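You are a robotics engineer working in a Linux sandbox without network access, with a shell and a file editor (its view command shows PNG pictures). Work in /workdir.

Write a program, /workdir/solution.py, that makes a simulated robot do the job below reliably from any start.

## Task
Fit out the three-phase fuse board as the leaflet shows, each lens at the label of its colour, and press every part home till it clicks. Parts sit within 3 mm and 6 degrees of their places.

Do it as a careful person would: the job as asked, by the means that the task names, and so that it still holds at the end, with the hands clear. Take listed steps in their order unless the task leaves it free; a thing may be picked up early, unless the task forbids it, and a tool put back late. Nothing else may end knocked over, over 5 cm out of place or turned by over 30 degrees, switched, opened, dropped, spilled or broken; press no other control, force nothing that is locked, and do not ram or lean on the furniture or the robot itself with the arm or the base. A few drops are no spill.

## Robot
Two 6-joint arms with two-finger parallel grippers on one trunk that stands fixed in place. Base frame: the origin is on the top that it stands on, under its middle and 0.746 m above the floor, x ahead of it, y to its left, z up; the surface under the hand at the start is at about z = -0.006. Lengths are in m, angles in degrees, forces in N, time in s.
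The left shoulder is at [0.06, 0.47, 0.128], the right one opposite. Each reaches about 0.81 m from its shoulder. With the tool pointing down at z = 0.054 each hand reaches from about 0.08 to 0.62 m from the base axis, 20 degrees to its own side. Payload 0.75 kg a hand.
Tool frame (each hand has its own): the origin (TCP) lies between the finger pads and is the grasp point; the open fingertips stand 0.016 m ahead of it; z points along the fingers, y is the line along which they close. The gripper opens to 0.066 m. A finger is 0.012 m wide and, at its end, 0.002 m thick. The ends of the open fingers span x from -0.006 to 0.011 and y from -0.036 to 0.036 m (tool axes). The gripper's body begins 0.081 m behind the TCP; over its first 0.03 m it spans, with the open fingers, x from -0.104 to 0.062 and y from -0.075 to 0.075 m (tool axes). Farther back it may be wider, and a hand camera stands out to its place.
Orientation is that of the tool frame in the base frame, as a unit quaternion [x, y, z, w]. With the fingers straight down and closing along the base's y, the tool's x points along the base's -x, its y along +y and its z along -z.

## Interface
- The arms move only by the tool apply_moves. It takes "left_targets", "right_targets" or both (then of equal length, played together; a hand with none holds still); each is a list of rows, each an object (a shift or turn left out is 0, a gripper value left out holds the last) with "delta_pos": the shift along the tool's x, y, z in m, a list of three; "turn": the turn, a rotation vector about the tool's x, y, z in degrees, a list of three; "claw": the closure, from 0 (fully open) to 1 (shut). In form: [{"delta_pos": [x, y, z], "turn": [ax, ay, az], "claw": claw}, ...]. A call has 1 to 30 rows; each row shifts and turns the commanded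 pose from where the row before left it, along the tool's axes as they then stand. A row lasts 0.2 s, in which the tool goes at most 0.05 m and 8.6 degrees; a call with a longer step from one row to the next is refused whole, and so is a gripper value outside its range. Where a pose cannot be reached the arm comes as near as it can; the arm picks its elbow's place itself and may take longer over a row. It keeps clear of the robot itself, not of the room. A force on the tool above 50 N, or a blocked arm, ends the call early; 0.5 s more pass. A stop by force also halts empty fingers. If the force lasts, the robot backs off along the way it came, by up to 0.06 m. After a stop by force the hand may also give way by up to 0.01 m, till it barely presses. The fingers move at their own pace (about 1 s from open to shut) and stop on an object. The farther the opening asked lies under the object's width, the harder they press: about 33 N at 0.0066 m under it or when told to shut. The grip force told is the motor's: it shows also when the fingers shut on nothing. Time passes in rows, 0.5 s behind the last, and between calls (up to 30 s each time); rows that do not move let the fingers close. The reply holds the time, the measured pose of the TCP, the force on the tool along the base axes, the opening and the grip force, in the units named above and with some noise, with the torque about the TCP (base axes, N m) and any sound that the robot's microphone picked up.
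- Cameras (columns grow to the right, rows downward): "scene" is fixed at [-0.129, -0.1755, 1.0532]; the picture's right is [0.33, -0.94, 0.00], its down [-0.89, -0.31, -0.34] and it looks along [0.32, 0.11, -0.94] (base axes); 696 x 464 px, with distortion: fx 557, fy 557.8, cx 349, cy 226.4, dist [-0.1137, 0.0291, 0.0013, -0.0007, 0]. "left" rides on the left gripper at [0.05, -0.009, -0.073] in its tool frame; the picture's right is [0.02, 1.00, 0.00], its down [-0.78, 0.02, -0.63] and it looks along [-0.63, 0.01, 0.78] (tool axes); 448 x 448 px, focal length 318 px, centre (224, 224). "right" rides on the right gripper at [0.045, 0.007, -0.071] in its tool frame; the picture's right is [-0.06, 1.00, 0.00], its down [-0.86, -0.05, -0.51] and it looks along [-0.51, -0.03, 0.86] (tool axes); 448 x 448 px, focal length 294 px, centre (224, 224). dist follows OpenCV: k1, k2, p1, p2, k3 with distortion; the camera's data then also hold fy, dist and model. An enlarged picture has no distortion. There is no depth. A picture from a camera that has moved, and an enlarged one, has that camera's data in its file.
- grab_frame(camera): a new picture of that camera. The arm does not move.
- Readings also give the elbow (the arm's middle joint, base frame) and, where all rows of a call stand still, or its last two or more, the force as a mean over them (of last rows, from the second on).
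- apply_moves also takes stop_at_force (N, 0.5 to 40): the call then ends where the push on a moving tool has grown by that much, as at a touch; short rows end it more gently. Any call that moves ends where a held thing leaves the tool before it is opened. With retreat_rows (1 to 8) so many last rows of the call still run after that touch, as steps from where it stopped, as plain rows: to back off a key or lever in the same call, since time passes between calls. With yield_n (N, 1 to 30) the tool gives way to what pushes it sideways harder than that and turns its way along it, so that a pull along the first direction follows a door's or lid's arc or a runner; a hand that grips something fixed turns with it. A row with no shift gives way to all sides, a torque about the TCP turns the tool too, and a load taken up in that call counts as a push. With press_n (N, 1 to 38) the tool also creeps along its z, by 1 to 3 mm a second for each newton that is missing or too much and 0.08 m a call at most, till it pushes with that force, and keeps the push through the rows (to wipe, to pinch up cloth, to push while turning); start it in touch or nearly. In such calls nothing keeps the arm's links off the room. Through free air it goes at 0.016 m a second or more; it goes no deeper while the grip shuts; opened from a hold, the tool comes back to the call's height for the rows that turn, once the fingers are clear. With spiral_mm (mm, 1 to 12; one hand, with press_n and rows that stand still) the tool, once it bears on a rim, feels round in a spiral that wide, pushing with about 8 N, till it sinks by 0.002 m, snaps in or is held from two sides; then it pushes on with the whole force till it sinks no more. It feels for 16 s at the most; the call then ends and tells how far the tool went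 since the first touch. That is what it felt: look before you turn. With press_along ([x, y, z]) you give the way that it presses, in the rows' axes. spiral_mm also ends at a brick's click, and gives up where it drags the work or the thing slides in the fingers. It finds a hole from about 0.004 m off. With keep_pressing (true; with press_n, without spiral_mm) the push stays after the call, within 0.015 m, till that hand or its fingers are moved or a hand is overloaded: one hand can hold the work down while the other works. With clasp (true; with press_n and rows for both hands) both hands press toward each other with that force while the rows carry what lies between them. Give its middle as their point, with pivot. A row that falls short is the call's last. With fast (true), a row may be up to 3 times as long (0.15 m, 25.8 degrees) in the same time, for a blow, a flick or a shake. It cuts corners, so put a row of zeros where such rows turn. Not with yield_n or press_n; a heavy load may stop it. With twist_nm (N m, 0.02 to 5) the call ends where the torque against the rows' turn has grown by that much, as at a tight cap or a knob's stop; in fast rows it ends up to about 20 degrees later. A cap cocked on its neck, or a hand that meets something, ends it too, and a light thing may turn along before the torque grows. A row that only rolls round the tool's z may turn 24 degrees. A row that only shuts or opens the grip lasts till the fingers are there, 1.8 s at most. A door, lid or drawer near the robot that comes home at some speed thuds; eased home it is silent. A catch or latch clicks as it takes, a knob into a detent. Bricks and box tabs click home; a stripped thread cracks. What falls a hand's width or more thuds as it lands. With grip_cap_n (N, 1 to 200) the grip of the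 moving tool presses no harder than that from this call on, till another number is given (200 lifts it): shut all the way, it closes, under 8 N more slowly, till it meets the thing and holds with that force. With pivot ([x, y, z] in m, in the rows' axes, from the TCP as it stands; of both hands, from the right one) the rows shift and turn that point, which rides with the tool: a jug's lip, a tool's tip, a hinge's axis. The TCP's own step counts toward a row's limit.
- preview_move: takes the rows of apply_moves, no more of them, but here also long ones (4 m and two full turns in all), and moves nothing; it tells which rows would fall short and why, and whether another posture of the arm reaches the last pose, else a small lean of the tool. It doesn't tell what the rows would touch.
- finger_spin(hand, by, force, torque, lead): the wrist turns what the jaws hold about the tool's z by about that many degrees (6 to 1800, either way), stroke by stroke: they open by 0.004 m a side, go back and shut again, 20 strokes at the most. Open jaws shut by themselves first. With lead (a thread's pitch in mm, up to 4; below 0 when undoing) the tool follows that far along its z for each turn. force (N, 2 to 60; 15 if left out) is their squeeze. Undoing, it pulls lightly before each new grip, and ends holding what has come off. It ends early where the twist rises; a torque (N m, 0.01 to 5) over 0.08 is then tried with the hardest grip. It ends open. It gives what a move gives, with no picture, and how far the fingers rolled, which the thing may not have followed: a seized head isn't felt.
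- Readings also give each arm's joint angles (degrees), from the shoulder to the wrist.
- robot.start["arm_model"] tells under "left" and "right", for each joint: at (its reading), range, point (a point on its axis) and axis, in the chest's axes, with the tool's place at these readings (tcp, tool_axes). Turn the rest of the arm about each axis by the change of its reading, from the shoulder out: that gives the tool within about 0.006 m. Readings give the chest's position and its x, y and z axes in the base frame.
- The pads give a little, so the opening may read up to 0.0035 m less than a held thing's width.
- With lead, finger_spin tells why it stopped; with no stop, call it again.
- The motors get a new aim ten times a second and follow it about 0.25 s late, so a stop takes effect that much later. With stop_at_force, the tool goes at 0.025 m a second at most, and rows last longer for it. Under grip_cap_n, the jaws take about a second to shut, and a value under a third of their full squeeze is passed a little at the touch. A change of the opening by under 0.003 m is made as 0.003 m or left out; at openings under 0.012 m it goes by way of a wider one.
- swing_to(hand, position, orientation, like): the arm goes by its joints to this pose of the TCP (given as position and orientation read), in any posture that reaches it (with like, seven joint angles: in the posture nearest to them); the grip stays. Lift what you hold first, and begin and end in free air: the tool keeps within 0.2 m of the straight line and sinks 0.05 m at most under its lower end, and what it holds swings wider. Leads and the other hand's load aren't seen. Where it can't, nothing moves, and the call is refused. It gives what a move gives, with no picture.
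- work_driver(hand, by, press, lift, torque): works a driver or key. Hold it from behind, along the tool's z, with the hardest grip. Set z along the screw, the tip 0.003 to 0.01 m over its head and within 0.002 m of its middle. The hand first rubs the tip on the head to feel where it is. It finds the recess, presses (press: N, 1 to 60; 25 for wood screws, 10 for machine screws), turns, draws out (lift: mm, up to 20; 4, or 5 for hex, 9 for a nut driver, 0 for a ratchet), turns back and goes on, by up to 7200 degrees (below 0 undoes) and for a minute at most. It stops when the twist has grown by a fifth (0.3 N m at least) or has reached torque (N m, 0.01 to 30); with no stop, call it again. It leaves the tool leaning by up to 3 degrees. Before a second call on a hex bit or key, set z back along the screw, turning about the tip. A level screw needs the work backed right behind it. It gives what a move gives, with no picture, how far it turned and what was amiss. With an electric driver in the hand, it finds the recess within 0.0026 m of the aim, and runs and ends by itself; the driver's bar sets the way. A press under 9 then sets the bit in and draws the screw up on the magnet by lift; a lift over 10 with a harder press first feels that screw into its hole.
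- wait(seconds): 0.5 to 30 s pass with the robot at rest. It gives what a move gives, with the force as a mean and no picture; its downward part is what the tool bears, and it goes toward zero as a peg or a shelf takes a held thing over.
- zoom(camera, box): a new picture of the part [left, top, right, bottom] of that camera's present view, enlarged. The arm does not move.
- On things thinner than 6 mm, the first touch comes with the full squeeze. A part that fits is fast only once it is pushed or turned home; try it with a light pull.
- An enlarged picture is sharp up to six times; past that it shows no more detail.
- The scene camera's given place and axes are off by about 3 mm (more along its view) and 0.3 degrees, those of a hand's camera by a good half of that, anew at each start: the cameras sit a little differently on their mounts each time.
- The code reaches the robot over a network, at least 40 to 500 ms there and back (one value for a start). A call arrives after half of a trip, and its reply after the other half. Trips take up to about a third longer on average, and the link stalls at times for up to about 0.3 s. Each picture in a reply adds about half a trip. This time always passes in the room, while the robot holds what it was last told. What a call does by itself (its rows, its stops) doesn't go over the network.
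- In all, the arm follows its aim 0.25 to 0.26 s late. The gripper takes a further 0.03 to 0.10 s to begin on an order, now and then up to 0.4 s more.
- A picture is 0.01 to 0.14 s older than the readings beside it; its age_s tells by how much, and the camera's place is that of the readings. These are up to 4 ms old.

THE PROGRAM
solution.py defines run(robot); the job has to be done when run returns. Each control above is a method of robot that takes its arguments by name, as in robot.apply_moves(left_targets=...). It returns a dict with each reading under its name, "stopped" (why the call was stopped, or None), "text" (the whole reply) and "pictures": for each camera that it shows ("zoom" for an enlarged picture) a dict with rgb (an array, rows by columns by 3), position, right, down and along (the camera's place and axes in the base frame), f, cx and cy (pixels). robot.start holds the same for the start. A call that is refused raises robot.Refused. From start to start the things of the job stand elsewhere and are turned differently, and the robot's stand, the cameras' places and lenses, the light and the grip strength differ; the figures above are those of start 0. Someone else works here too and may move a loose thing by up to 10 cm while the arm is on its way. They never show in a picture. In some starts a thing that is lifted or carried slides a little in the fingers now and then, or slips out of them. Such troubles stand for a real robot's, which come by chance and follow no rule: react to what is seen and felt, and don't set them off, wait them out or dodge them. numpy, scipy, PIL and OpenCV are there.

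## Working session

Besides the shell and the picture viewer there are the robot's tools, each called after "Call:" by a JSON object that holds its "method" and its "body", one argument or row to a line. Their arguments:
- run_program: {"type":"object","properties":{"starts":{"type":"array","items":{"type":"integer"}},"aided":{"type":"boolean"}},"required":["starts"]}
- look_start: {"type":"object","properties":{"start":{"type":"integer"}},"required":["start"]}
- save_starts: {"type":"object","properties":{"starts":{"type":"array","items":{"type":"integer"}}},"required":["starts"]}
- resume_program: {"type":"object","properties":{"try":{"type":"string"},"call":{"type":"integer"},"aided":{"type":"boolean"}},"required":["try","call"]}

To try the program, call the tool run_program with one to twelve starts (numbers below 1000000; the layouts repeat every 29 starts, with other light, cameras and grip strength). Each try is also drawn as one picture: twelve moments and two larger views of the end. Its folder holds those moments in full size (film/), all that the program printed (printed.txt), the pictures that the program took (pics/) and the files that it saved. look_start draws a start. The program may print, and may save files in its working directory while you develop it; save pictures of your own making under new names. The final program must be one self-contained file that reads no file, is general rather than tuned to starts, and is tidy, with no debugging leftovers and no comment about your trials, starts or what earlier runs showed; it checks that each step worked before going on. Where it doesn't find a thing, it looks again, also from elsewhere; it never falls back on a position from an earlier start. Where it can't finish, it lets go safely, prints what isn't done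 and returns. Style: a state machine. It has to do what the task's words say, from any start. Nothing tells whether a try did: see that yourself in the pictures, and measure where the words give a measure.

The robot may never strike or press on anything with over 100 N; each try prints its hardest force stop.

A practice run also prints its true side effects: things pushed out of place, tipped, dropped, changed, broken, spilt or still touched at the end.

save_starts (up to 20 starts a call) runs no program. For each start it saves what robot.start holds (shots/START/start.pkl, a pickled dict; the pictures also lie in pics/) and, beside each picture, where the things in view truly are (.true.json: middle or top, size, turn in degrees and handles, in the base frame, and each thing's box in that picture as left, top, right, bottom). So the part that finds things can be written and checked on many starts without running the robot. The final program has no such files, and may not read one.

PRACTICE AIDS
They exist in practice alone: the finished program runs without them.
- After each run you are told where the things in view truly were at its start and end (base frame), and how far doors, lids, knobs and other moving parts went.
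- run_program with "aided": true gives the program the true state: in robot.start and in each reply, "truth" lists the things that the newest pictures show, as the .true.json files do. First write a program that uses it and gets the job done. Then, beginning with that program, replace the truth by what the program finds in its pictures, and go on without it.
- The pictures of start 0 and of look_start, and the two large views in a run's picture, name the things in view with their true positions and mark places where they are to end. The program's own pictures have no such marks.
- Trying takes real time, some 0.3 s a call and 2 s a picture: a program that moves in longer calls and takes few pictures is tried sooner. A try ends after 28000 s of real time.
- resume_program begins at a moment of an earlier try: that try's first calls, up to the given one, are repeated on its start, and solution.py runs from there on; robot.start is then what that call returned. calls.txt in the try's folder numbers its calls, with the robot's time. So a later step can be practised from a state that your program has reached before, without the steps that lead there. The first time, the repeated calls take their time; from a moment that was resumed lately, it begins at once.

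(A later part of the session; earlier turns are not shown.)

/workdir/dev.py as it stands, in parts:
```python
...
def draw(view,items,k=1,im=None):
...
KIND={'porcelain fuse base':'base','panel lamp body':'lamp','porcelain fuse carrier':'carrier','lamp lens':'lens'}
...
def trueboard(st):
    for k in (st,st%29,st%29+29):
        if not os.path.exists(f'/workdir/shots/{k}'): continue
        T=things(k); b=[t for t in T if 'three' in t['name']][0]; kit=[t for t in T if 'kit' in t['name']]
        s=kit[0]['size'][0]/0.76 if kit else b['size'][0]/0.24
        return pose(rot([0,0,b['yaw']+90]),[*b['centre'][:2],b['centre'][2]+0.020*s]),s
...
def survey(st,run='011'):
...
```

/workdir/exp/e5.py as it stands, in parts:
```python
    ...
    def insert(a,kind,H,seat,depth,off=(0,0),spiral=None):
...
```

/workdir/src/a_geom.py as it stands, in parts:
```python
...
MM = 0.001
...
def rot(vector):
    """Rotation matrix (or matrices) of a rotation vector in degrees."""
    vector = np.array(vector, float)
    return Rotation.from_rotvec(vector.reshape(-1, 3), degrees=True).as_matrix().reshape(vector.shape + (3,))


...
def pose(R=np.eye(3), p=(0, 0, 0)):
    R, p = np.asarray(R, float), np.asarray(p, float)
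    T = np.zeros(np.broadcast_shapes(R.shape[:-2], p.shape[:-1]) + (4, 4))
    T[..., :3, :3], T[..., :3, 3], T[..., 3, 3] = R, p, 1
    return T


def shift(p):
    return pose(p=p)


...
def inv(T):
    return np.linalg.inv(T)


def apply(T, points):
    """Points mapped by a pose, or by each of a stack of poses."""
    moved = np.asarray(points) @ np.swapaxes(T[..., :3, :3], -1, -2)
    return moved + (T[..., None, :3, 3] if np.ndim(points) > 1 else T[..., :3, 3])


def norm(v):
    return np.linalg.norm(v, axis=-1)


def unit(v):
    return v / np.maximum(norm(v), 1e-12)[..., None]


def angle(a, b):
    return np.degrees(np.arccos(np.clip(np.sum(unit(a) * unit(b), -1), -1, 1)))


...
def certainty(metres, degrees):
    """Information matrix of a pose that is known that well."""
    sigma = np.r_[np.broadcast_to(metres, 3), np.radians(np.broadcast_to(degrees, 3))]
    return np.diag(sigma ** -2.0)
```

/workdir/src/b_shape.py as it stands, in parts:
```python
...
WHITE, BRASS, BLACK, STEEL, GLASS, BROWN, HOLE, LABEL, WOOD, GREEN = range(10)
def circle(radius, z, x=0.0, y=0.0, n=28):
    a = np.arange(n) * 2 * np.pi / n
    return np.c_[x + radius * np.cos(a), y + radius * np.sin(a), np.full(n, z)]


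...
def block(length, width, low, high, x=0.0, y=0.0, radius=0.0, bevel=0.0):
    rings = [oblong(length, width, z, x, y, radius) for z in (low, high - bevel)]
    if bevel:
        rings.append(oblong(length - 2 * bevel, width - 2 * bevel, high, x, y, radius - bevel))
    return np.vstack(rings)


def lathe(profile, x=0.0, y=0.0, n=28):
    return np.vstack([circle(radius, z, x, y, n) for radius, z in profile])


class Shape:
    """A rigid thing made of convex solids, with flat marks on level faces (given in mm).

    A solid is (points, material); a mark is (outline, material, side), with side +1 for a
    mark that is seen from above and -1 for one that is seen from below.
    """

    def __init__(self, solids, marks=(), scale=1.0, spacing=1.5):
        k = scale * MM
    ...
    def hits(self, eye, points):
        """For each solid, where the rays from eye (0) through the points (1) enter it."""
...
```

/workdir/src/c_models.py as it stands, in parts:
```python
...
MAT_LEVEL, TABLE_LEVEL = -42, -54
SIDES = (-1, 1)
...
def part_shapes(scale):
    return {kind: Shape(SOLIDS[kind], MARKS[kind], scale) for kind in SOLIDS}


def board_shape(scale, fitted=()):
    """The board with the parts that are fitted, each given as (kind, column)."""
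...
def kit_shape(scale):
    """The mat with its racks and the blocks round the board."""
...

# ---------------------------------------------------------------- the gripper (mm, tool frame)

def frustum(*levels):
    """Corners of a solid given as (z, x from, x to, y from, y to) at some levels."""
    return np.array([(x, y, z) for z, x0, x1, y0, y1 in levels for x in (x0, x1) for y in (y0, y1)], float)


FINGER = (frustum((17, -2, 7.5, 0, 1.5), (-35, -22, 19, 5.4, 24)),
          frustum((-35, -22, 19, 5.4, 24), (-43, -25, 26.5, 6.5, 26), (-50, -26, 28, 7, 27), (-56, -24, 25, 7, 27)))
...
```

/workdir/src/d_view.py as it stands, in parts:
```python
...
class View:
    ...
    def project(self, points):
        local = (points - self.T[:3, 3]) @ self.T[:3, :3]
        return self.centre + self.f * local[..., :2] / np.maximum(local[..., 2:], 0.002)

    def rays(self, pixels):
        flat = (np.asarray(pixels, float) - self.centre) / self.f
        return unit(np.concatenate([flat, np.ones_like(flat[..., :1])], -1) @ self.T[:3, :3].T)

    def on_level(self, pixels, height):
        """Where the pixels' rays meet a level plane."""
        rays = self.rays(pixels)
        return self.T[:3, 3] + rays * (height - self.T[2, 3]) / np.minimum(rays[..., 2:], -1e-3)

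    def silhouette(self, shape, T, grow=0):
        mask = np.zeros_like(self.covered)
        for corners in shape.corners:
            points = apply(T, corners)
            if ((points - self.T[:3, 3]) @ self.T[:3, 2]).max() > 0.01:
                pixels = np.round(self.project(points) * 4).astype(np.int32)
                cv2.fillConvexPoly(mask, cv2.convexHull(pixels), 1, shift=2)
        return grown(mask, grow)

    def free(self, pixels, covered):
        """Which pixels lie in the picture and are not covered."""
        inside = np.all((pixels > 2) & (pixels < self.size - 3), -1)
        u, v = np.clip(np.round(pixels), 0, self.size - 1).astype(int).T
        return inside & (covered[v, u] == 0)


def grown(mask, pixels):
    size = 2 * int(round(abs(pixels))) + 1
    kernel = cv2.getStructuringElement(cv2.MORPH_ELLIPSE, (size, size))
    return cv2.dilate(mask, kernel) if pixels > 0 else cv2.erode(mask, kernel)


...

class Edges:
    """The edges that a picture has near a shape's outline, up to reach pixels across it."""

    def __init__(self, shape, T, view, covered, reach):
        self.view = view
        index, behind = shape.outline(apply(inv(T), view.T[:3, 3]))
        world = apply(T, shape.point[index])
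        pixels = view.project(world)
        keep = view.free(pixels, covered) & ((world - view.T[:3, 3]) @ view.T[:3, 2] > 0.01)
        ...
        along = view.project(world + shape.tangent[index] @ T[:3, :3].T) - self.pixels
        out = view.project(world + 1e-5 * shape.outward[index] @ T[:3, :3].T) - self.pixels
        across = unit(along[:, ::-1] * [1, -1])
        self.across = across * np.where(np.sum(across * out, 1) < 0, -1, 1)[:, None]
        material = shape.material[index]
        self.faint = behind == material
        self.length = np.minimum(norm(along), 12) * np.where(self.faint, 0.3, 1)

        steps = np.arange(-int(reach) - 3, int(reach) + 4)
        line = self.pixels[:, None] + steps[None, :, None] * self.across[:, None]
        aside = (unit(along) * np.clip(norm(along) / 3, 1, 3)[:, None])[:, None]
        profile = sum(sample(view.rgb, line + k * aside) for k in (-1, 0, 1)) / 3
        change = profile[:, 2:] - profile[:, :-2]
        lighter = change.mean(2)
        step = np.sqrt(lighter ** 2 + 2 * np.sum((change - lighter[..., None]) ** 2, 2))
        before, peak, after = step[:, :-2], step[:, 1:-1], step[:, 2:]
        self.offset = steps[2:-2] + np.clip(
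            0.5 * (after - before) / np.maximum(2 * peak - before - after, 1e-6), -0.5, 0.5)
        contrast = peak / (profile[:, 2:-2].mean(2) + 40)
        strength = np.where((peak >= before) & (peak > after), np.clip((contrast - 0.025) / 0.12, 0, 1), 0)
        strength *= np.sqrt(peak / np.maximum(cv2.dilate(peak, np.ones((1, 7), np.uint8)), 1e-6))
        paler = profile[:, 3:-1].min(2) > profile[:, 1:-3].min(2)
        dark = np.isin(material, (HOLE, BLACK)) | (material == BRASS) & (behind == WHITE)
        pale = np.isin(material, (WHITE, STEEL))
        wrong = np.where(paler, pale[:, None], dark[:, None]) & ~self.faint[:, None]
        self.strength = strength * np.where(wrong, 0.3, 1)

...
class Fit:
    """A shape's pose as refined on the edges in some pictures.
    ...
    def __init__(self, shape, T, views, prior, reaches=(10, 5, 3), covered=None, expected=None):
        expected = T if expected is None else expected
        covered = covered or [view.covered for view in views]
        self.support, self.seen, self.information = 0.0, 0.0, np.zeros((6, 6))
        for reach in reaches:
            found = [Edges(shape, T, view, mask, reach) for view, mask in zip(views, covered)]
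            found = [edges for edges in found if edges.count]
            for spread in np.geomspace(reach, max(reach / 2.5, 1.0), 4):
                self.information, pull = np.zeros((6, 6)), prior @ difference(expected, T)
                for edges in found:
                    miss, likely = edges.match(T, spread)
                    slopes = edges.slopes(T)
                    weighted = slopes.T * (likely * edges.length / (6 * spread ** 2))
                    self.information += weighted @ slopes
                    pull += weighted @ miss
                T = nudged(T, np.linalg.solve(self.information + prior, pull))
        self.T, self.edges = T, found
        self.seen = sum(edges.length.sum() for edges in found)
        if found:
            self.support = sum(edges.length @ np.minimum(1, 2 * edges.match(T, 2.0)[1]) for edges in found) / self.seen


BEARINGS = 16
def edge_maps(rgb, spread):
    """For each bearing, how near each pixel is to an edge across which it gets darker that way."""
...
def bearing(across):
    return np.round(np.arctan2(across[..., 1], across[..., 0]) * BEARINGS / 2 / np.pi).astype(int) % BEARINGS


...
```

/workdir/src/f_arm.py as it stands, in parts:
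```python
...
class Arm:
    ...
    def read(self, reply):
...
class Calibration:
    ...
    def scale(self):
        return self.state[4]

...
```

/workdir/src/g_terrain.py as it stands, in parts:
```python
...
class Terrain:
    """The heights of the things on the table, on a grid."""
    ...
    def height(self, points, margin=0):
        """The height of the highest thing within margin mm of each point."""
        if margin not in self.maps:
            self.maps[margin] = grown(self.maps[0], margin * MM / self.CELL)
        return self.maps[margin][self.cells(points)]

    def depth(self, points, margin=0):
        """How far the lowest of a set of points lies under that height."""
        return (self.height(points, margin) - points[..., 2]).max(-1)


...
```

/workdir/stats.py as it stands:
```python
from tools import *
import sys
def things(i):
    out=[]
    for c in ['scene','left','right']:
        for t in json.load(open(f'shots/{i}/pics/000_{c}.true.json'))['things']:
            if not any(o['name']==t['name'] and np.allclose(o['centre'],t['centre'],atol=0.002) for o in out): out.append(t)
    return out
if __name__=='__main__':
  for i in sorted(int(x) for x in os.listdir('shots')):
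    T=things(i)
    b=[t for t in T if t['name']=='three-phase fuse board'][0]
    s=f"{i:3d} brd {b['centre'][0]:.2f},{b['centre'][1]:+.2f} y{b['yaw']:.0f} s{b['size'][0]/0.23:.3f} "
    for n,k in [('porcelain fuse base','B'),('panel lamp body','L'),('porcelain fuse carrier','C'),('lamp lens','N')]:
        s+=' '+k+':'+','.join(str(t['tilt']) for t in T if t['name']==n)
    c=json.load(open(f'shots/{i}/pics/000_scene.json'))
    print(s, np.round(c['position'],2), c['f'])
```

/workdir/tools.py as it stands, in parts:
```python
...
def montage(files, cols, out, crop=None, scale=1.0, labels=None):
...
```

View /workdir/tmp/m.png

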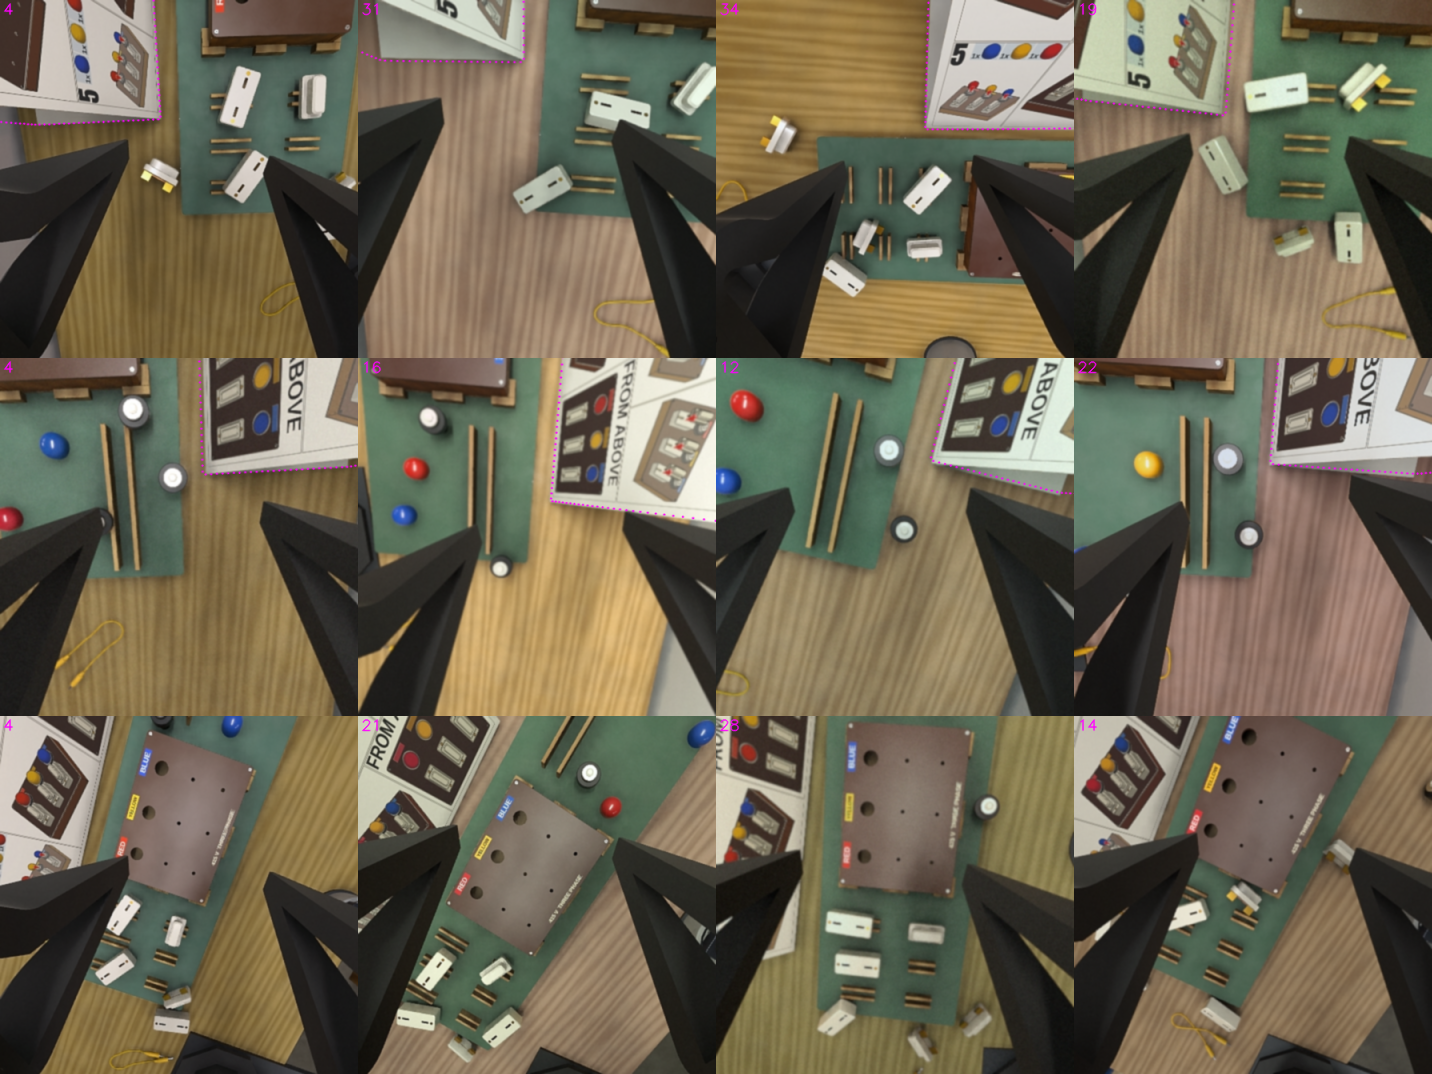

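```bash
cd /workdir && python3 - <<'E'
s=open('src/c_models.py').read()
b=s.index('# ---------------------------------------------------------------- the gripper')
fr=s[s.index('def frustum'):s.index('FINGER = ')]
s=s.replace(fr,'')
s=s[:b]+'''def leaflet_shape(side, height=290, margin=0):
    """One end of the leaflet's stand, from its front corner on."""
    ends = sorted([side * margin, -side * 260])
    return Shape([(frustum((0, -margin, 0.73 * height, *ends), (height, 0.73 * height - margin - 1, 0.73 * height, *ends)),
                   WHITE)], spacing=100)


def stand_shape(shoulders):
    """The arms' feet and the camera mast between them, from the table up."""
    solids = [(lathe([(58, 0), (58, 30)]), BLACK), (lathe([(25, 0), (25, 300)]), BLACK)]
    for x, y, _ in np.array(shoulders) / MM:
        solids += [(block(330, 220, 0, 12, x - 60, y), BLACK), (lathe([(95, 0), (90, 25)], x, y), BLACK),
                   (lathe([(62, 0), (55, 170)], x, y), BLACK)]
    return Shape(solids, spacing=100)


TABLE = Shape([(block(780, 1380, -1, 0, -10), WOOD)], spacing=100)
WALLS = Shape([(block(200, 1800, 0, 900, 490), WHITE)] + [(block(1200, 200, 0, 900, 0, 830 * k), WHITE) for k in SIDES],
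              spacing=100)


'''+s[b:]
open('src/c_models.py','w').write(s)
s=open('src/b_shape.py').read()
s=s.replace('class Shape:',fr+'class Shape:')
open('src/b_shape.py','w').write(s)

s=open('src/d_view.py').read()
# split outline projection from edge search
old=s[s.index('class Edges:'):s.index('        steps = np.arange(-int(reach)')]
new='''class Outline:
    """The samples of a shape's outline that a picture shows."""

    def __init__(self, shape, T, view, covered):
        self.view = view
        index, behind = shape.outline(apply(inv(T), view.T[:3, 3]))
        world = apply(T, shape.point[index])
        pixels = view.project(world)
        keep = view.free(pixels, covered) & ((world - view.T[:3, 3]) @ view.T[:3, 2] > 0.01)
        index, behind, world, self.pixels = index[keep], behind[keep], world[keep], pixels[keep]
        self.count, self.share, self.points = len(index), len(index) / max(len(keep), 1), shape.point[index]
        self.along = view.project(world + shape.tangent[index] @ T[:3, :3].T) - self.pixels
        out = view.project(world + 1e-5 * shape.outward[index] @ T[:3, :3].T) - self.pixels
        across = unit(self.along[:, ::-1] * [1, -1])
        self.across = across * np.where(np.sum(across * out, 1) < 0, -1, 1)[:, None]
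        material = shape.material[index]
        faint = behind == material
        self.length = np.minimum(norm(self.along), 12) * np.where(faint & (shape.owner[index] >= 0), 0.3, 1)
        self.dark = (np.isin(material, (HOLE, BLACK)) | (material == BRASS) & (behind == WHITE)) & ~faint
        self.pale = np.isin(material, (WHITE, STEEL)) & ~faint


class Edges(Outline):
    """The edges that a picture has near a shape's outline, up to reach pixels across it."""

    def __init__(self, shape, T, view, covered, reach):
        super().__init__(shape, T, view, covered)
        if not self.count:
            return
'''
s=s.replace(old,new)
s=s.replace("aside = (unit(along) * np.clip(norm(along) / 3","aside = (unit(self.along) * np.clip(norm(self.along) / 3")
s=s[:s.index("        dark = np.isin(material, (HOLE, BLACK)) | (material == BRASS) & (behind == WHITE)\n        pale")]+"        wrong = np.where(paler, self.pale[:, None], self.dark[:, None])\n"+s[s.index("        self.strength = strength * np.where(wrong"):]
s=s.replace("np.where(wrong, 0.3, 1)","np.where(wrong, 0.4, 1)")
s=s.replace('''            if ((points - self.T[:3, 3]) @ self.T[:3, 2]).max() > 0.01:
                pixels = np.round(self.project(points) * 4).astype(np.int32)
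''','''            depth = (points - self.T[:3, 3]) @ self.T[:3, 2] - 0.01
            ahead, behind = depth > 0, depth <= 0
            if ahead.any():
                part = (depth[ahead, None] / (depth[ahead, None] - depth[behind]))[..., None]
                cuts = points[ahead, None] * (1 - part) + points[behind] * part
                pixels = np.round(self.project(np.vstack([points[ahead], *cuts])) * 4).astype(np.int32)
''')
s=s.replace('''        self.T, self.edges = T, found
        self.seen = sum(edges.length.sum() for edges in found)
''','''        self.T = T
        self.seen = sum(edges.length.sum() for edges in found)
        self.share = max((edges.share for edges in found), default=0)
''')
open('src/d_view.py','w').write(s)
E
cat > src/h_parts.py <<'E'


# ---------------------------------------------------------------- recognising parts

def lying(tilts, step=10, turns=360):
    """Rotations of a part that is tipped about its x by these angles and then turned every way."""
    return [rot(yaw * Z) @ rot(tilt * X) for tilt in tilts for yaw in range(0, turns, step)]


RESTS = {"base": lying((0, 180), turns=180) + lying((28, 90)) + [R @ rot(90 * Y) for R in lying((0,), 15)],
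         "carrier": lying((0, 180), turns=180) + lying((43, 92, 112)),
         "lamp": lying((0,), turns=1) + lying((25,), 45) + lying((70, 135), 15),
         "lens": lying((0, 180), turns=1) + lying((30, 150), 45) + lying((100,), 30)}
COLOURS = ("red", "yellow", "blue")


def tints(rgb):
    """Red and blue against green, and brightness, on a logarithmic scale."""
    return np.log(rgb + 12) @ np.array([[1, 0, 1 / 3], [-1, -1, 1 / 3], [0, 1, 1 / 3]], np.float32)


def colourfulness(tint):
    """How red, how yellow and how blue a tint is."""
    red, blue = tint[..., 0], tint[..., 1]
    return np.stack([red + np.minimum(blue, 0) / 2, -blue - np.maximum(red - 0.3, 0), (blue - red) * 0.8], -1)


def strangeness(view, grounds):
    """From 0 to 1 for each pixel: how unlike it is to the grounds (given as masks) that lie about it."""
    tint = tints(cv2.GaussianBlur(view.rgb, (0, 0), 1.0))
    nearest = np.full(view.covered.shape, np.inf, np.float32)
    for mask in grounds:
        samples = tint[(mask > 0) & (view.covered == 0)][::5]
        if len(samples) < 20:
            continue
        mean, weight = np.median(samples, 0), np.diag(np.array([0.05, 0.07, 0.4]) ** -2)
        for _ in range(3):
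            distances = np.sum((samples - mean) @ weight * (samples - mean), 1)
            usual = samples[distances <= max(7, np.median(distances))]
            mean, weight = usual.mean(0), inv(np.cov(usual.T) + np.diag([0.015, 0.02, 0.1]) ** 2)
        distances = np.sqrt(np.sum((tint - mean) @ weight * (tint - mean), -1))
        nearest = np.where(grown(mask, 10) > 0, np.minimum(nearest, distances), nearest)
    return np.where(np.isfinite(nearest) & (view.covered == 0), np.clip((nearest - 2.5) / 1.5, 0, 1), 0).astype(np.float32)


def surface(shape, T, view, covered):
    """Pixels that show a shape, and the material at each."""
    v, u = np.nonzero(grown(view.silhouette(shape, T), -1) > covered)
    pixels = np.c_[u, v][::len(u) // 700 + 1]
    eye = apply(inv(T), view.T[:3, 3])
    entries = shape.hits(eye, eye + view.rays(pixels) @ T[:3, :3])
    return pixels, np.array(shape.materials)[entries.argmin(0)]


class Sighting:
    """A part as fitted in one picture; score (0 to 1) tells how well its edges and colours agree."""

    def __init__(self, kind, shape, T, view, prior, reaches, expected=None):
        self.kind, self.view = kind, view
        self.fit = Fit(shape, T, [view], prior, reaches, expected=expected)
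        self.T, self.score, self.colour, self.agree = self.fit.T, 0.0, None, 0.0
        pixels, materials = surface(shape, self.T, view, view.covered)
        if len(pixels) < 30:
            return
        self.pixels = pixels
        tint = tints(view.rgb[pixels[:, 1], pixels[:, 0]])
        body = materials != BRASS
        usual = np.median(tint[body] if body.any() else tint, 0)
        vivid = colourfulness(usual)
        if kind == "lens":
            self.colour = COLOURS[vivid.argmax()]
            right = colourfulness(tint)[:, vivid.argmax()] > 0.45
        else:
            right = (colourfulness(tint).max(1) < 0.45) & (norm(tint[:, :2] - usual[:2]) < 0.2)
            if kind == "lamp":
                steel = materials == STEEL
                pale = np.percentile(tint[steel, 2], 75) if steel.sum() > 10 else np.log(160)
                right &= steel | (tint[:, 2] < pale - 0.25)
            else:
                right = np.where(body, right & (tint[:, 2] > np.log(45)), tint[:, 1] < usual[1] - 0.15)
        self.agree = right.mean()
        self.score = self.fit.support * min(1.0, 0.1 + self.agree)


def guesses(kind, shape, view, maps, k, spot, ground, reach, count=3):
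    """Poses of a part resting near a pixel, the likeliest first; maps are the edges, k times as large."""
    pad = 60
    windows = np.lib.stride_tricks.sliding_window_view(
        np.pad(maps, ((0, 0), (pad, pad), (pad, pad))), (2 * reach + 1,) * 2, (1, 2))
    found = []
    for R in RESTS[kind]:
        level = ground - ((shape.hull - shape.middle) @ R[2]).min()

        def resting(pixel):
            return pose(R, view.on_level(pixel, level) - R @ shape.middle)

        outline = Outline(shape, resting(spot), view, view.covered)
        if outline.share < 0.5:
            continue
        u, v = ((outline.pixels + 0.5) * k + pad - reach).astype(int).T
        ways = bearing(outline.across)
        score = np.maximum(windows[ways, v, u] * np.where(outline.dark, 0.6, 1)[:, None, None],
                           windows[ways - BEARINGS // 2, v, u] * np.where(outline.pale, 0.6, 1)[:, None, None])
        score = np.tensordot(outline.length, score, 1) / outline.length.sum() * outline.share ** 0.25
        v, u = np.unravel_index(score.argmax(), score.shape)
        found.append((score[v, u], round(R[2, 2], 2), resting(spot + (np.array([u, v]) - reach) / k)))
    found.sort(key=lambda each: -each[0])
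    tilts = [tilt for _, tilt, _ in found]
    return [T for rank, (score, tilt, T) in enumerate(found)
            if (rank < count or tilt not in tilts[:rank]) and score > max(0.2, 0.7 * found[0][0])]
E
cat > src/i_bench.py <<'E'


# ---------------------------------------------------------------- the table as it is known

class Bench:
    """The board with what is fitted to it, the things round it and the loose parts."""

    def __init__(self, arms, calibration):
        self.calibration = calibration
        self.stand = stand_shape([arm.kin.shoulder for arm in arms])
        self.leaflet = {side: shift([0.145, 0.3 * side, 0]) for side in SIDES}
        self.fitted, self.parts = [], []
        self.rebuild()

    def rebuild(self):
        """Makes the shapes and heights anew after the calibration or the board has changed."""
        self.T, self.scale = self.calibration.board, self.calibration.scale
        self.table = self.T @ shift(TABLE_LEVEL * self.scale * MM * Z)
        self.shapes, self.kit = part_shapes(self.scale), kit_shape(self.scale)
        self.board = board_shape(self.scale, self.fitted)
        level = self.table[2, 3]
        self.cards = [(leaflet_shape(side, margin=6), self.table @ corner) for side, corner in self.leaflet.items()]
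        self.things = [(self.kit, self.T), (self.board, self.T), (self.stand, shift(level * Z)),
                       (WALLS, self.table)] + self.cards
        self.fixed = Terrain(level, self.things)

    def grounds(self, view):
        """Masks of the board, the racks, the mat, the robot's stand and the table in a picture."""
        layers = [view.silhouette(self.board, self.T), view.silhouette(self.kit, self.T, only=WOOD),
                  view.silhouette(self.kit, self.T), view.silhouette(self.stand, shift(self.table[2, 3] * Z)),
                  view.silhouette(TABLE, self.table)]
        hidden = np.maximum.accumulate([np.max([view.silhouette(*card) for card in self.cards], 0)] + layers)
        return [(layer > before).astype(np.uint8) for layer, before in zip(layers, hidden)]

    def find_leaflet(self, view, side):
        """Finds the corner of the leaflet on that side: the table's colour ends there."""
        mat, _, table = self.grounds(view)[2:]
        everywhere = view.silhouette(TABLE, self.table) > view.silhouette(self.kit, self.T, 8) | view.covered
        votes = (strangeness(view, [mat, table], view.size[0]) - 0.5) * everywhere
        end = leaflet_shape(side)
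        corner = self.leaflet[side]
        for steps in ([shift(y * side * Y) for y in np.arange(-0.2, 0.02, 0.005)],
                      [shift(x * X) for x in np.arange(-0.02, 0.05, 0.004)],
                      [pose(rot(a * Z), y * Y) for a in range(-6, 7, 2) for y in np.arange(-0.021, 0.022, 0.003)]):
            corner = max((corner @ step for step in steps), key=lambda T: np.sum(votes * view.silhouette(end, self.table @ T)))
        self.leaflet[side] = corner
        self.rebuild()

    def recognise(self, view, spot, ground, maps, k):
        """The part that best explains the picture round a pixel, or None."""
        size = view.f / ((view.on_level(spot, ground) - view.T[:3, 3]) @ view.T[:3, 2]) * MM
        found = []
        for kind, shape in self.shapes.items():
            reach = int(k * size * {"base": 32, "carrier": 24, "lamp": 18, "lens": 12}[kind])
            for T in guesses(kind, shape, view, maps, k, spot, ground, reach):
                found.append(Sighting(kind, shape, T, view, certainty([0.01, 0.01, 0.007], 8), np.array([5, 3, 2]) * max(1, size / 1.5)))
        return max(found, key=lambda each: each.score + 0.0003 * each.fit.seen / size, default=None)

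    def sightings(self, view):
        """All loose parts that a picture shows."""
        size = view.f / (view.T[2, 3] - self.table[2, 3]) * MM
        k = min(1.0, 0.75 / size)
        maps = edge_maps(cv2.resize(view.rgb, None, fx=k, fy=k, interpolation=cv2.INTER_AREA), 1)
        strange = strangeness(view, self.grounds(view), 10)
        strange[np.max([view.silhouette(*card, 3) for card in self.cards], 0) > 0] = 0
        for kind, column in self.fitted:
            strange[view.silhouette(self.shapes[kind], self.seat(kind, column), 6 * size) > 0] = 0
        self.strange = strange.copy()
        found = []
        for _ in range(16):
            blurred = cv2.GaussianBlur(strange, (0, 0), 6 * size)
            v, u = np.unravel_index(blurred.argmax(), blurred.shape)
            if blurred[v, u] < 0.55:
                break
            spot = np.array([u, v])
            on_board = self.fixed.height(view.on_level(spot, self.T[2, 3] + 0.012)) > self.T[2, 3] - 0.005
            ground = self.T[2, 3] if on_board else self.fixed.height(view.on_level(spot, self.table[2, 3] + 0.03), 8)
            best = self.recognise(view, spot, min(ground, self.T[2, 3]), maps, k)
            cv2.circle(strange, (u, v), int(14 * size), 0, -1)
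            if best and best.score > 0.5:
                best.strange = self.strange[best.pixels[:, 1], best.pixels[:, 0]].mean()
                found.append(best)
                if best.score > 0.7:
                    strange[view.silhouette(self.shapes[best.kind], best.T, 4 * size) > 0] = 0
        return found
E
python3 - <<'E'
s=open('src/d_view.py').read()
s=s.replace('''    def silhouette(self, shape, T, grow=0):
        mask = np.zeros_like(self.covered)
        for corners in shape.corners:
''','''    def silhouette(self, shape, T, grow=0, only=None):
        """Mask of a shape, or only of its solids of one material, grown by some pixels."""
        mask = np.zeros_like(self.covered)
        for corners, material in zip(shape.corners, shape.materials):
''').replace("            if ahead.any():","            if ahead.any() and only in (None, material):")
open('src/d_view.py','w').write(s)
s=open('src/h_parts.py').read()
s=s.replace("def strangeness(view, grounds):","def strangeness(view, grounds, reach):").replace("(given as masks) that lie about it","(masks) within reach pixels of it").replace("grown(mask, 10) > 0","cv2.distanceTransform(1 - mask, cv2.DIST_L2, 3) < reach")
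open('src/h_parts.py','w').write(s)
E
cat > exp/t_det.py <<'E'
import sys,time; sys.path.insert(0,'/workdir')
from dev import *
np.set_printoptions(precision=0)
ims=[];LB=[]
for st in map(int,sys.argv[2:]):
    cal,V,tr=survey(st); b=Bench(cal.arms,cal); S=[v for v in V if v.tag=='survey']
    b.find_leaflet(S[0],1); b.find_leaflet(S[4],-1)
    B,s=trueboard(st); t=[t for t in tr if 'leaf' in t['name']][0]
    e=[(b.leaflet[k][:2,3]-apply(inv(B)@pose(rot([0,0,t['yaw']+90]),t['centre']),np.array([-t['size'][1]/2,k*t['size'][0]/2,0]))[:2])/MM for k in SIDES]
    parts=[t for t in tr if t['name'] in KIND]; got=set(); good=[]; t0=time.time()
    for i,v in enumerate(S):
        F=b.sightings(v); hit=set()
        def crop(p,items,lab):
            im=draw(v,items,2); u=(v.project(p)*2).astype(int); ims.append(cv2.getRectSubPix(im,(200,200),tuple(map(float,u)))); LB.append(lab)
        for f in F:
            c=apply(f.T,b.shapes[f.kind].middle); j=min(range(len(parts)),key=lambda j:norm(c-parts[j]['centre'])); t=parts[j]; tilt=angle(f.T[:3,2],Z)
            ok=norm(c-t['centre'])<0.016 and KIND[t['name']]==f.kind and abs(tilt-t['tilt'])<12
            if ok: hit.add(j); good.append(f.score)
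            if (not ok and f.score>0.7) or (ok and f.score<0.75):
                print(st,i,'WRONG' if not ok else 'low',f.kind,f'{f.score:.2f} sup{f.fit.support:.2f} ag{f.agree:.2f} str{f.strange:.2f} sh{f.fit.share:.2f} tilt{tilt:.0f}',KIND[t['name']],t['tilt'],(c-t['centre'])/MM); crop(c,[(b.shapes[f.kind],f.T)],f'{st}/{i} {f.score:.2f}')
        for j,t in enumerate(parts):
            p=np.array(t['centre'])
            if j not in hit and v.free(v.project(p+circle(0.025,0,n=8)),v.covered).all() and not any(norm(apply(f.T,b.shapes[f.kind].middle)-p)<0.016 and f.score>0.7 for f in F): print(st,i,'MISS',KIND[t['name']],t['tilt']); crop(p,[],f'{st}/{i} miss')
        got|=hit
    print(st,'leaf',e,'found',len(got),len(parts),'n',len(good),'median %.2f'%np.median(good),'%.0f s'%(time.time()-t0))
if ims: montage(ims[:40],8,sys.argv[1],labels=LB[:40])
E
export OMP_NUM_THREADS=1 OPENBLAS_NUM_THREADS=1; (python3 exp/t_det.py tmp/a.png 4 21 28 > tmp/a.txt 2>&1 & python3 exp/t_det.py tmp/b.png 14 16 12 > tmp/b.txt 2>&1; wait); cat tmp/a.txt tmp/b.txt
```

```text
4 0 WRONG carrier 0.72 sup0.72 ag0.97 str0.45 sh0.31 tilt179 carrier 111 [218. 340.   8.]
4 1 WRONG base 0.98 sup0.98 ag0.96 str1.00 sh1.00 tilt177 base 0 [ 1. -0.  7.]
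4 1 WRONG lens 0.78 sup0.78 ag0.92 str0.72 sh1.00 tilt102 base 0 [  4. 121.   3.]
4 1 WRONG carrier 0.75 sup0.75 ag1.00 str0.18 sh1.00 tilt4 base 0 [ 87. 325.  10.]
4 1 WRONG base 0.72 sup0.72 ag0.99 str1.00 sh1.00 tilt88 base 0 [20.  4. 26.]
4 2 WRONG carrier 0.72 sup0.72 ag1.00 str0.31 sh0.47 tilt2 lens 0 [-46. 174.  50.]
4 3 WRONG lens 0.79 sup0.79 ag0.93 str0.70 sh1.00 tilt99 base 0 [ 12. 128.   2.]
4 3 WRONG carrier 0.71 sup0.76 ag0.83 str0.37 sh0.47 tilt48 carrier 111 [147. 414.   4.]
4 3 WRONG base 0.95 sup0.95 ag0.99 str0.39 sh0.22 tilt28 carrier 111 [220. 330.   5.]
4 4 low lamp 0.69 sup0.69 ag0.98 str0.98 sh1.00 tilt6 lamp 6 [ 4.  6. -1.]
4 4 WRONG lens 0.92 sup0.92 ag0.91 str1.00 sh0.62 tilt29 lens 0 [16.  8.  9.]
4 4 WRONG lamp 0.71 sup0.71 ag0.98 str0.97 sh1.00 tilt18 lamp 6 [4. 3. 3.]
4 4 WRONG base 0.79 sup0.79 ag1.00 str0.02 sh0.30 tilt2 lamp 6 [-23.  49.  39.]
4 4 WRONG base 0.78 sup0.78 ag1.00 str0.00 sh0.25 tilt179 lens 0 [ 3. 83. 47.]
4 4 WRONG lamp 0.92 sup0.92 ag0.95 str0.93 sh0.31 tilt3 lamp 5 [12.  6. 27.]
4 4 WRONG base 0.73 sup0.73 ag1.00 str0.01 sh0.31 tilt1 lamp 6 [-26.  49.  38.]
4 5 WRONG lens 0.86 sup0.86 ag0.90 str1.00 sh0.49 tilt31 lens 0 [4. 2. 9.]
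4 5 WRONG lens 1.00 sup1.00 ag0.94 str1.00 sh1.00 tilt19 lens 0 [ 5. -1.  3.]
4 5 WRONG lamp 0.75 sup0.75 ag0.91 str0.99 sh1.00 tilt20 lamp 5 [ 1. -2.  2.]
4 5 WRONG carrier 0.75 sup0.75 ag0.99 str0.77 sh0.37 tilt2 lens 180 [-178. -277.   11.]
4 5 WRONG base 0.76 sup0.76 ag1.00 str0.67 sh0.32 tilt179 lens 180 [-123. -290.    8.]
4 6 WRONG lamp 0.79 sup0.79 ag0.91 str0.99 sh1.00 tilt23 lamp 5 [-5.  7.  6.]
4 6 WRONG lamp 0.90 sup0.90 ag0.97 str0.99 sh1.00 tilt26 lamp 6 [-4.  3.  4.]
4 6 WRONG lens 1.00 sup1.00 ag0.97 str1.00 sh0.69 tilt27 lens 0 [-2. 11. 10.]
4 6 WRONG carrier 0.72 sup0.81 ag0.80 str0.78 sh0.27 tilt3 lamp 0 [ 13. -15.   0.]
4 6 WRONG lamp 0.72 sup0.72 ag0.92 str0.90 sh0.46 tilt25 lamp 0 [-6.  5.  5.]
4 7 WRONG lamp 0.80 sup0.84 ag0.86 str1.00 sh0.77 tilt22 lamp 0 [ 8. -5.  3.]
4 7 WRONG lens 0.99 sup0.99 ag0.94 str0.99 sh1.00 tilt30 lens 180 [9. 0. 9.]
4 7 low lamp 0.72 sup0.72 ag0.97 str0.99 sh1.00 tilt3 lamp 5 [ 8. -0.  0.]
4 leaf [array([-1., -4.]), array([-1.,  5.])] found 11 12 n 22 median 0.98 79 s
21 0 WRONG lens 0.84 sup0.91 ag0.82 str0.91 sh0.33 tilt98 carrier 111 [-29. 229.   5.]
21 1 WRONG base 0.94 sup0.94 ag0.98 str1.00 sh1.00 tilt175 base 0 [1. 1. 6.]
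21 1 WRONG carrier 0.74 sup0.74 ag1.00 str1.00 sh0.31 tilt4 carrier 111 [-240.  353.    6.]
21 2 WRONG base 0.89 sup0.89 ag0.97 str0.96 sh0.64 tilt178 base 0 [4. 4. 5.]
21 3 WRONG base 0.92 sup0.93 ag0.89 str1.00 sh0.61 tilt176 base 0 [1. 1. 4.]
21 3 WRONG base 0.98 sup0.98 ag0.97 str0.87 sh0.80 tilt179 base 0 [ 1.  4. 10.]
21 4 WRONG lamp 0.85 sup0.86 ag0.89 str0.99 sh1.00 tilt24 lamp 0 [7. 2. 4.]
21 5 WRONG lens 1.00 sup1.00 ag0.96 str1.00 sh1.00 tilt159 lens 180 [3. 4. 4.]
21 6 WRONG lamp 0.84 sup0.84 ag0.90 str1.00 sh1.00 tilt23 lamp 0 [-1.  1.  2.]
21 6 WRONG lens 0.97 sup0.97 ag0.95 str1.00 sh1.00 tilt20 lens 0 [2. 1. 3.]
21 6 WRONG carrier 0.71 sup0.71 ag0.99 str0.03 sh0.69 tilt33 lens 0 [ 1. 76. 47.]
21 7 WRONG lamp 0.74 sup0.74 ag0.90 str0.99 sh1.00 tilt23 lamp 5 [5. 3. 1.]
21 7 WRONG lens 0.84 sup0.84 ag0.95 str1.00 sh0.59 tilt101 lens 0 [11. -8.  6.]
21 7 WRONG carrier 0.77 sup0.77 ag0.90 str1.00 sh0.33 tilt1 lamp 0 [ 5. 33. -0.]
21 7 WRONG lamp 0.76 sup0.76 ag0.95 str0.98 sh0.62 tilt28 lamp 0 [12. -6.  7.]
21 leaf [array([-4.,  1.]), array([3., 9.])] found 10 12 n 22 median 0.96 65 s
28 0 WRONG base 0.94 sup0.94 ag0.98 str0.36 sh1.00 tilt15 base 0 [ 1. -8.  2.]
28 0 WRONG carrier 0.77 sup0.77 ag1.00 str0.00 sh0.41 tilt45 carrier 0 [ 32. -84.  37.]
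28 0 WRONG base 0.80 sup0.80 ag0.98 str0.02 sh0.32 tilt177 base 0 [-27. -82.  42.]
28 2 WRONG base 0.97 sup0.97 ag0.97 str0.99 sh0.68 tilt168 base 22 [-2. -0. 11.]
28 2 WRONG lamp 0.72 sup0.73 ag0.89 str1.00 sh1.00 tilt25 lamp 0 [-1.  3.  4.]
28 4 WRONG base 0.83 sup0.83 ag1.00 str0.34 sh0.28 tilt177 lamp 5 [ 352. -342.  -13.]
28 4 WRONG lamp 0.76 sup0.82 ag0.82 str0.87 sh0.81 tilt31 lamp 5 [ 7. -4.  7.]
28 4 MISS lamp 0
28 5 WRONG carrier 0.79 sup0.79 ag1.00 str0.98 sh0.35 tilt3 lens 154 [ 180. -303.   11.]
28 5 WRONG carrier 0.86 sup0.86 ag1.00 str1.00 sh0.21 tilt44 lens 154 [ 249. -313.    8.]
28 6 low lamp 0.75 sup0.75 ag1.00 str1.00 sh1.00 tilt4 lamp 0 [ 2. -1. -3.]
28 6 WRONG lens 0.96 sup0.96 ag0.97 str1.00 sh1.00 tilt29 lens 0 [-2.  1.  7.]
28 6 low lamp 0.74 sup0.74 ag0.93 str0.96 sh1.00 tilt6 lamp 5 [ 1. -3.  2.]
28 6 WRONG lens 1.00 sup1.00 ag0.93 str1.00 sh0.57 tilt100 lens 0 [-3.  8.  7.]
28 6 MISS lamp 0
28 7 low lamp 0.75 sup0.79 ag0.85 str0.88 sh1.00 tilt5 lamp 5 [-1. -6. -0.]
28 7 WRONG lens 0.94 sup0.94 ag1.00 str0.70 sh1.00 tilt35 lens 154 [  67. -165.    8.]
28 leaf [array([ 1., -6.]), array([-8., -3.])] found 11 12 n 21 median 0.92 62 s
14 1 WRONG base 0.71 sup0.71 ag0.97 str0.13 sh0.98 tilt108 base 29 [ 90. 317.   5.]
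14 1 WRONG carrier 0.70 sup0.70 ag0.99 str0.38 sh0.53 tilt3 base 29 [ 20. 291.   8.]
14 1 low base 0.70 sup0.70 ag0.95 str0.94 sh0.85 tilt31 base 29 [-7. -0.  5.]
14 2 WRONG carrier 1.00 sup1.00 ag0.98 str1.00 sh0.22 tilt6 base 90 [34. -8.  5.]
14 4 WRONG carrier 0.93 sup0.93 ag1.00 str1.00 sh0.24 tilt1 lamp 0 [-34. 107.  43.]
14 4 WRONG lens 1.00 sup1.00 ag0.93 str1.00 sh0.26 tilt28 lens 0 [ 8.  1. 11.]
14 5 WRONG lamp 0.73 sup0.75 ag0.88 str1.00 sh0.52 tilt138 lamp 0 [ 1. -3.  3.]
14 5 WRONG lens 1.00 sup1.00 ag0.96 str1.00 sh1.00 tilt19 lens 0 [ 0. -1.  5.]
14 5 WRONG lens 1.00 sup1.00 ag0.98 str1.00 sh1.00 tilt19 lens 0 [ 3. -1.  4.]
14 5 WRONG carrier 0.78 sup0.78 ag1.00 str0.88 sh0.34 tilt4 lens 0 [-131. -397.   -1.]
14 5 WRONG carrier 0.80 sup0.80 ag1.00 str0.98 sh0.31 tilt4 lens 0 [ -98. -400.   -1.]
14 5 WRONG carrier 0.83 sup0.83 ag1.00 str1.00 sh0.29 tilt3 lens 0 [ -51. -403.   -0.]
14 6 WRONG lamp 0.74 sup0.81 ag0.80 str1.00 sh0.60 tilt135 lamp 0 [ 2. -4.  3.]
14 6 WRONG lens 1.00 sup1.00 ag0.94 str1.00 sh1.00 tilt25 lens 0 [-3.  3.  8.]
14 7 WRONG lamp 0.80 sup0.80 ag0.90 str1.00 sh1.00 tilt24 lamp 0 [ 5. -3.  3.]
14 leaf [array([ 1., -2.]), array([-6.,  9.])] found 11 12 n 24 median 0.96 70 s
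16 1 WRONG carrier 0.82 sup0.82 ag0.96 str0.99 sh0.40 tilt2 carrier 114 [ 6. -5.  2.]
16 1 WRONG carrier 0.71 sup0.71 ag0.89 str1.00 sh0.43 tilt47 carrier 114 [ 4. -2. -3.]
16 2 WRONG base 0.89 sup0.89 ag0.96 str1.00 sh1.00 tilt164 base 29 [ 2. -3. 12.]
16 3 WRONG carrier 0.93 sup0.93 ag0.90 str1.00 sh0.21 tilt2 carrier 111 [5. 2. 9.]
16 4 WRONG lamp 0.77 sup0.80 ag0.87 str1.00 sh1.00 tilt24 lamp 0 [ 8. -7.  4.]
16 4 WRONG base 0.73 sup0.73 ag0.94 str0.06 sh0.46 tilt178 lamp 0 [70. 46. 38.]
16 5 WRONG lens 1.00 sup1.00 ag0.90 str1.00 sh1.00 tilt26 lens 0 [ 3. -0.  5.]
16 5 WRONG lens 0.94 sup0.94 ag1.00 str1.00 sh1.00 tilt25 lens 0 [6. 2. 7.]
16 5 WRONG lamp 0.85 sup0.85 ag0.95 str0.95 sh0.89 tilt23 lamp 0 [-0.  3.  4.]
16 5 low lamp 0.62 sup0.62 ag1.00 str1.00 sh1.00 tilt4 lamp 0 [ 5. -0. -2.]
16 6 WRONG lamp 0.87 sup0.87 ag0.93 str0.99 sh0.93 tilt25 lamp 0 [0. 5. 7.]
16 7 WRONG lamp 0.77 sup0.79 ag0.88 str0.98 sh1.00 tilt24 lamp 0 [  8. -10.   6.]
16 7 WRONG base 0.81 sup0.81 ag0.90 str0.14 sh0.47 tilt28 lamp 0 [64. 51. 11.]
16 7 WRONG base 0.89 sup0.90 ag0.89 str0.15 sh0.39 tilt28 lamp 0 [69. 35. 37.]
16 leaf [array([-8., -8.]), array([3., 2.])] found 12 12 n 23 median 0.93 73 s
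12 0 WRONG carrier 0.95 sup0.95 ag0.98 str1.00 sh0.25 tilt1 base 29 [ 42. -92.  48.]
12 0 WRONG carrier 0.84 sup0.84 ag0.93 str0.99 sh1.00 tilt35 carrier 0 [3. 3. 1.]
12 1 WRONG base 0.93 sup0.93 ag0.98 str1.00 sh0.41 tilt91 base 90 [-25.   8.  24.]
12 1 WRONG carrier 0.90 sup0.90 ag1.00 str0.07 sh0.34 tilt47 carrier 111 [51.  3. -6.]
12 1 WRONG carrier 0.87 sup0.87 ag0.98 str0.05 sh0.41 tilt47 base 90 [-62. -21.   3.]
12 2 WRONG carrier 0.82 sup0.82 ag0.99 str0.99 sh0.46 tilt0 carrier 0 [-8.  1. 15.]
12 5 WRONG lamp 0.76 sup0.76 ag0.94 str1.00 sh1.00 tilt24 lamp 0 [-1. -5.  3.]
12 5 WRONG lens 1.00 sup1.00 ag0.96 str1.00 sh1.00 tilt25 lens 0 [-5.  2.  8.]
12 5 WRONG lamp 0.83 sup0.86 ag0.87 str1.00 sh1.00 tilt23 lamp 0 [-6. -1.  3.]
12 5 WRONG lens 0.97 sup0.97 ag0.98 str1.00 sh1.00 tilt30 lens 0 [-7.  8. 11.]
12 6 WRONG lamp 0.75 sup0.75 ag0.91 str1.00 sh1.00 tilt23 lamp 0 [-6.  4.  5.]
12 6 WRONG carrier 0.72 sup0.72 ag0.98 str0.99 sh0.36 tilt2 carrier 0 [11. 16.  3.]
12 6 WRONG lens 1.00 sup1.00 ag0.97 str1.00 sh1.00 tilt31 lens 0 [-8.  9.  8.]
12 6 WRONG lens 0.99 sup0.99 ag1.00 str1.00 sh0.23 tilt30 lens 0 [-15.  27.  23.]
12 7 WRONG lens 1.00 sup1.00 ag0.97 str1.00 sh1.00 tilt23 lens 0 [0. 2. 6.]
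12 leaf [array([ 1., -5.]), array([-3.,  4.])] found 10 12 n 22 median 0.98 59 s
```

```bash
cd /workdir && cat >> dev.py <<'E'
def zoomed(st):
    cal,V,tr=survey(st); b=Bench(cal.arms,cal); parts=[t for t in tr if t['name'] in KIND]
    for v in V:
        if v.tag!='zoom': wide=v; continue
        t=min(parts,key=lambda t:norm(v.project(np.array(t['centre']))-224)); v.wide=wide
        yield b,v,t,KIND[t['name']]
E
python3 -c "
from dev import *
ims=[];L=[]
for st in (4,21,28):
    n={}
    for b,v,t,kind in zoomed(st):
        key=(kind,t['tilt']>20); n[key]=n.get(key,0)+1
        if n[key]>(2 if kind=='lamp' else 1) or kind=='base': continue
        sh=b.shapes[kind]; p=np.array(t['centre']); k=0.3; maps=edge_maps(cv2.resize(v.rgb,None,fx=k,fy=k,interpolation=cv2.INTER_AREA),1)
        G=[T for T in guesses(kind,sh,v,maps,k,v.project(p),t['foot_top_z'][0],14) if abs(angle(T[:3,2],Z)-t['tilt'])<15]
        if not G: continue
        f=Fit(sh,G[0],[v],certainty(0.01,3),(10,5,3)); im=draw(v,[(sh,f.T)]); 
        ims.append(cv2.getRectSubPix(im,(250,250),tuple(map(float,v.project(apply(f.T,sh.middle)))))); L.append(f'{st} {f.support:.2f} dz{(apply(f.T,sh.middle)-p)[2]/MM:.0f}')
montage(ims,6,'tmp/m.png',labels=L); print(len(ims))
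"
```

```text
19
```

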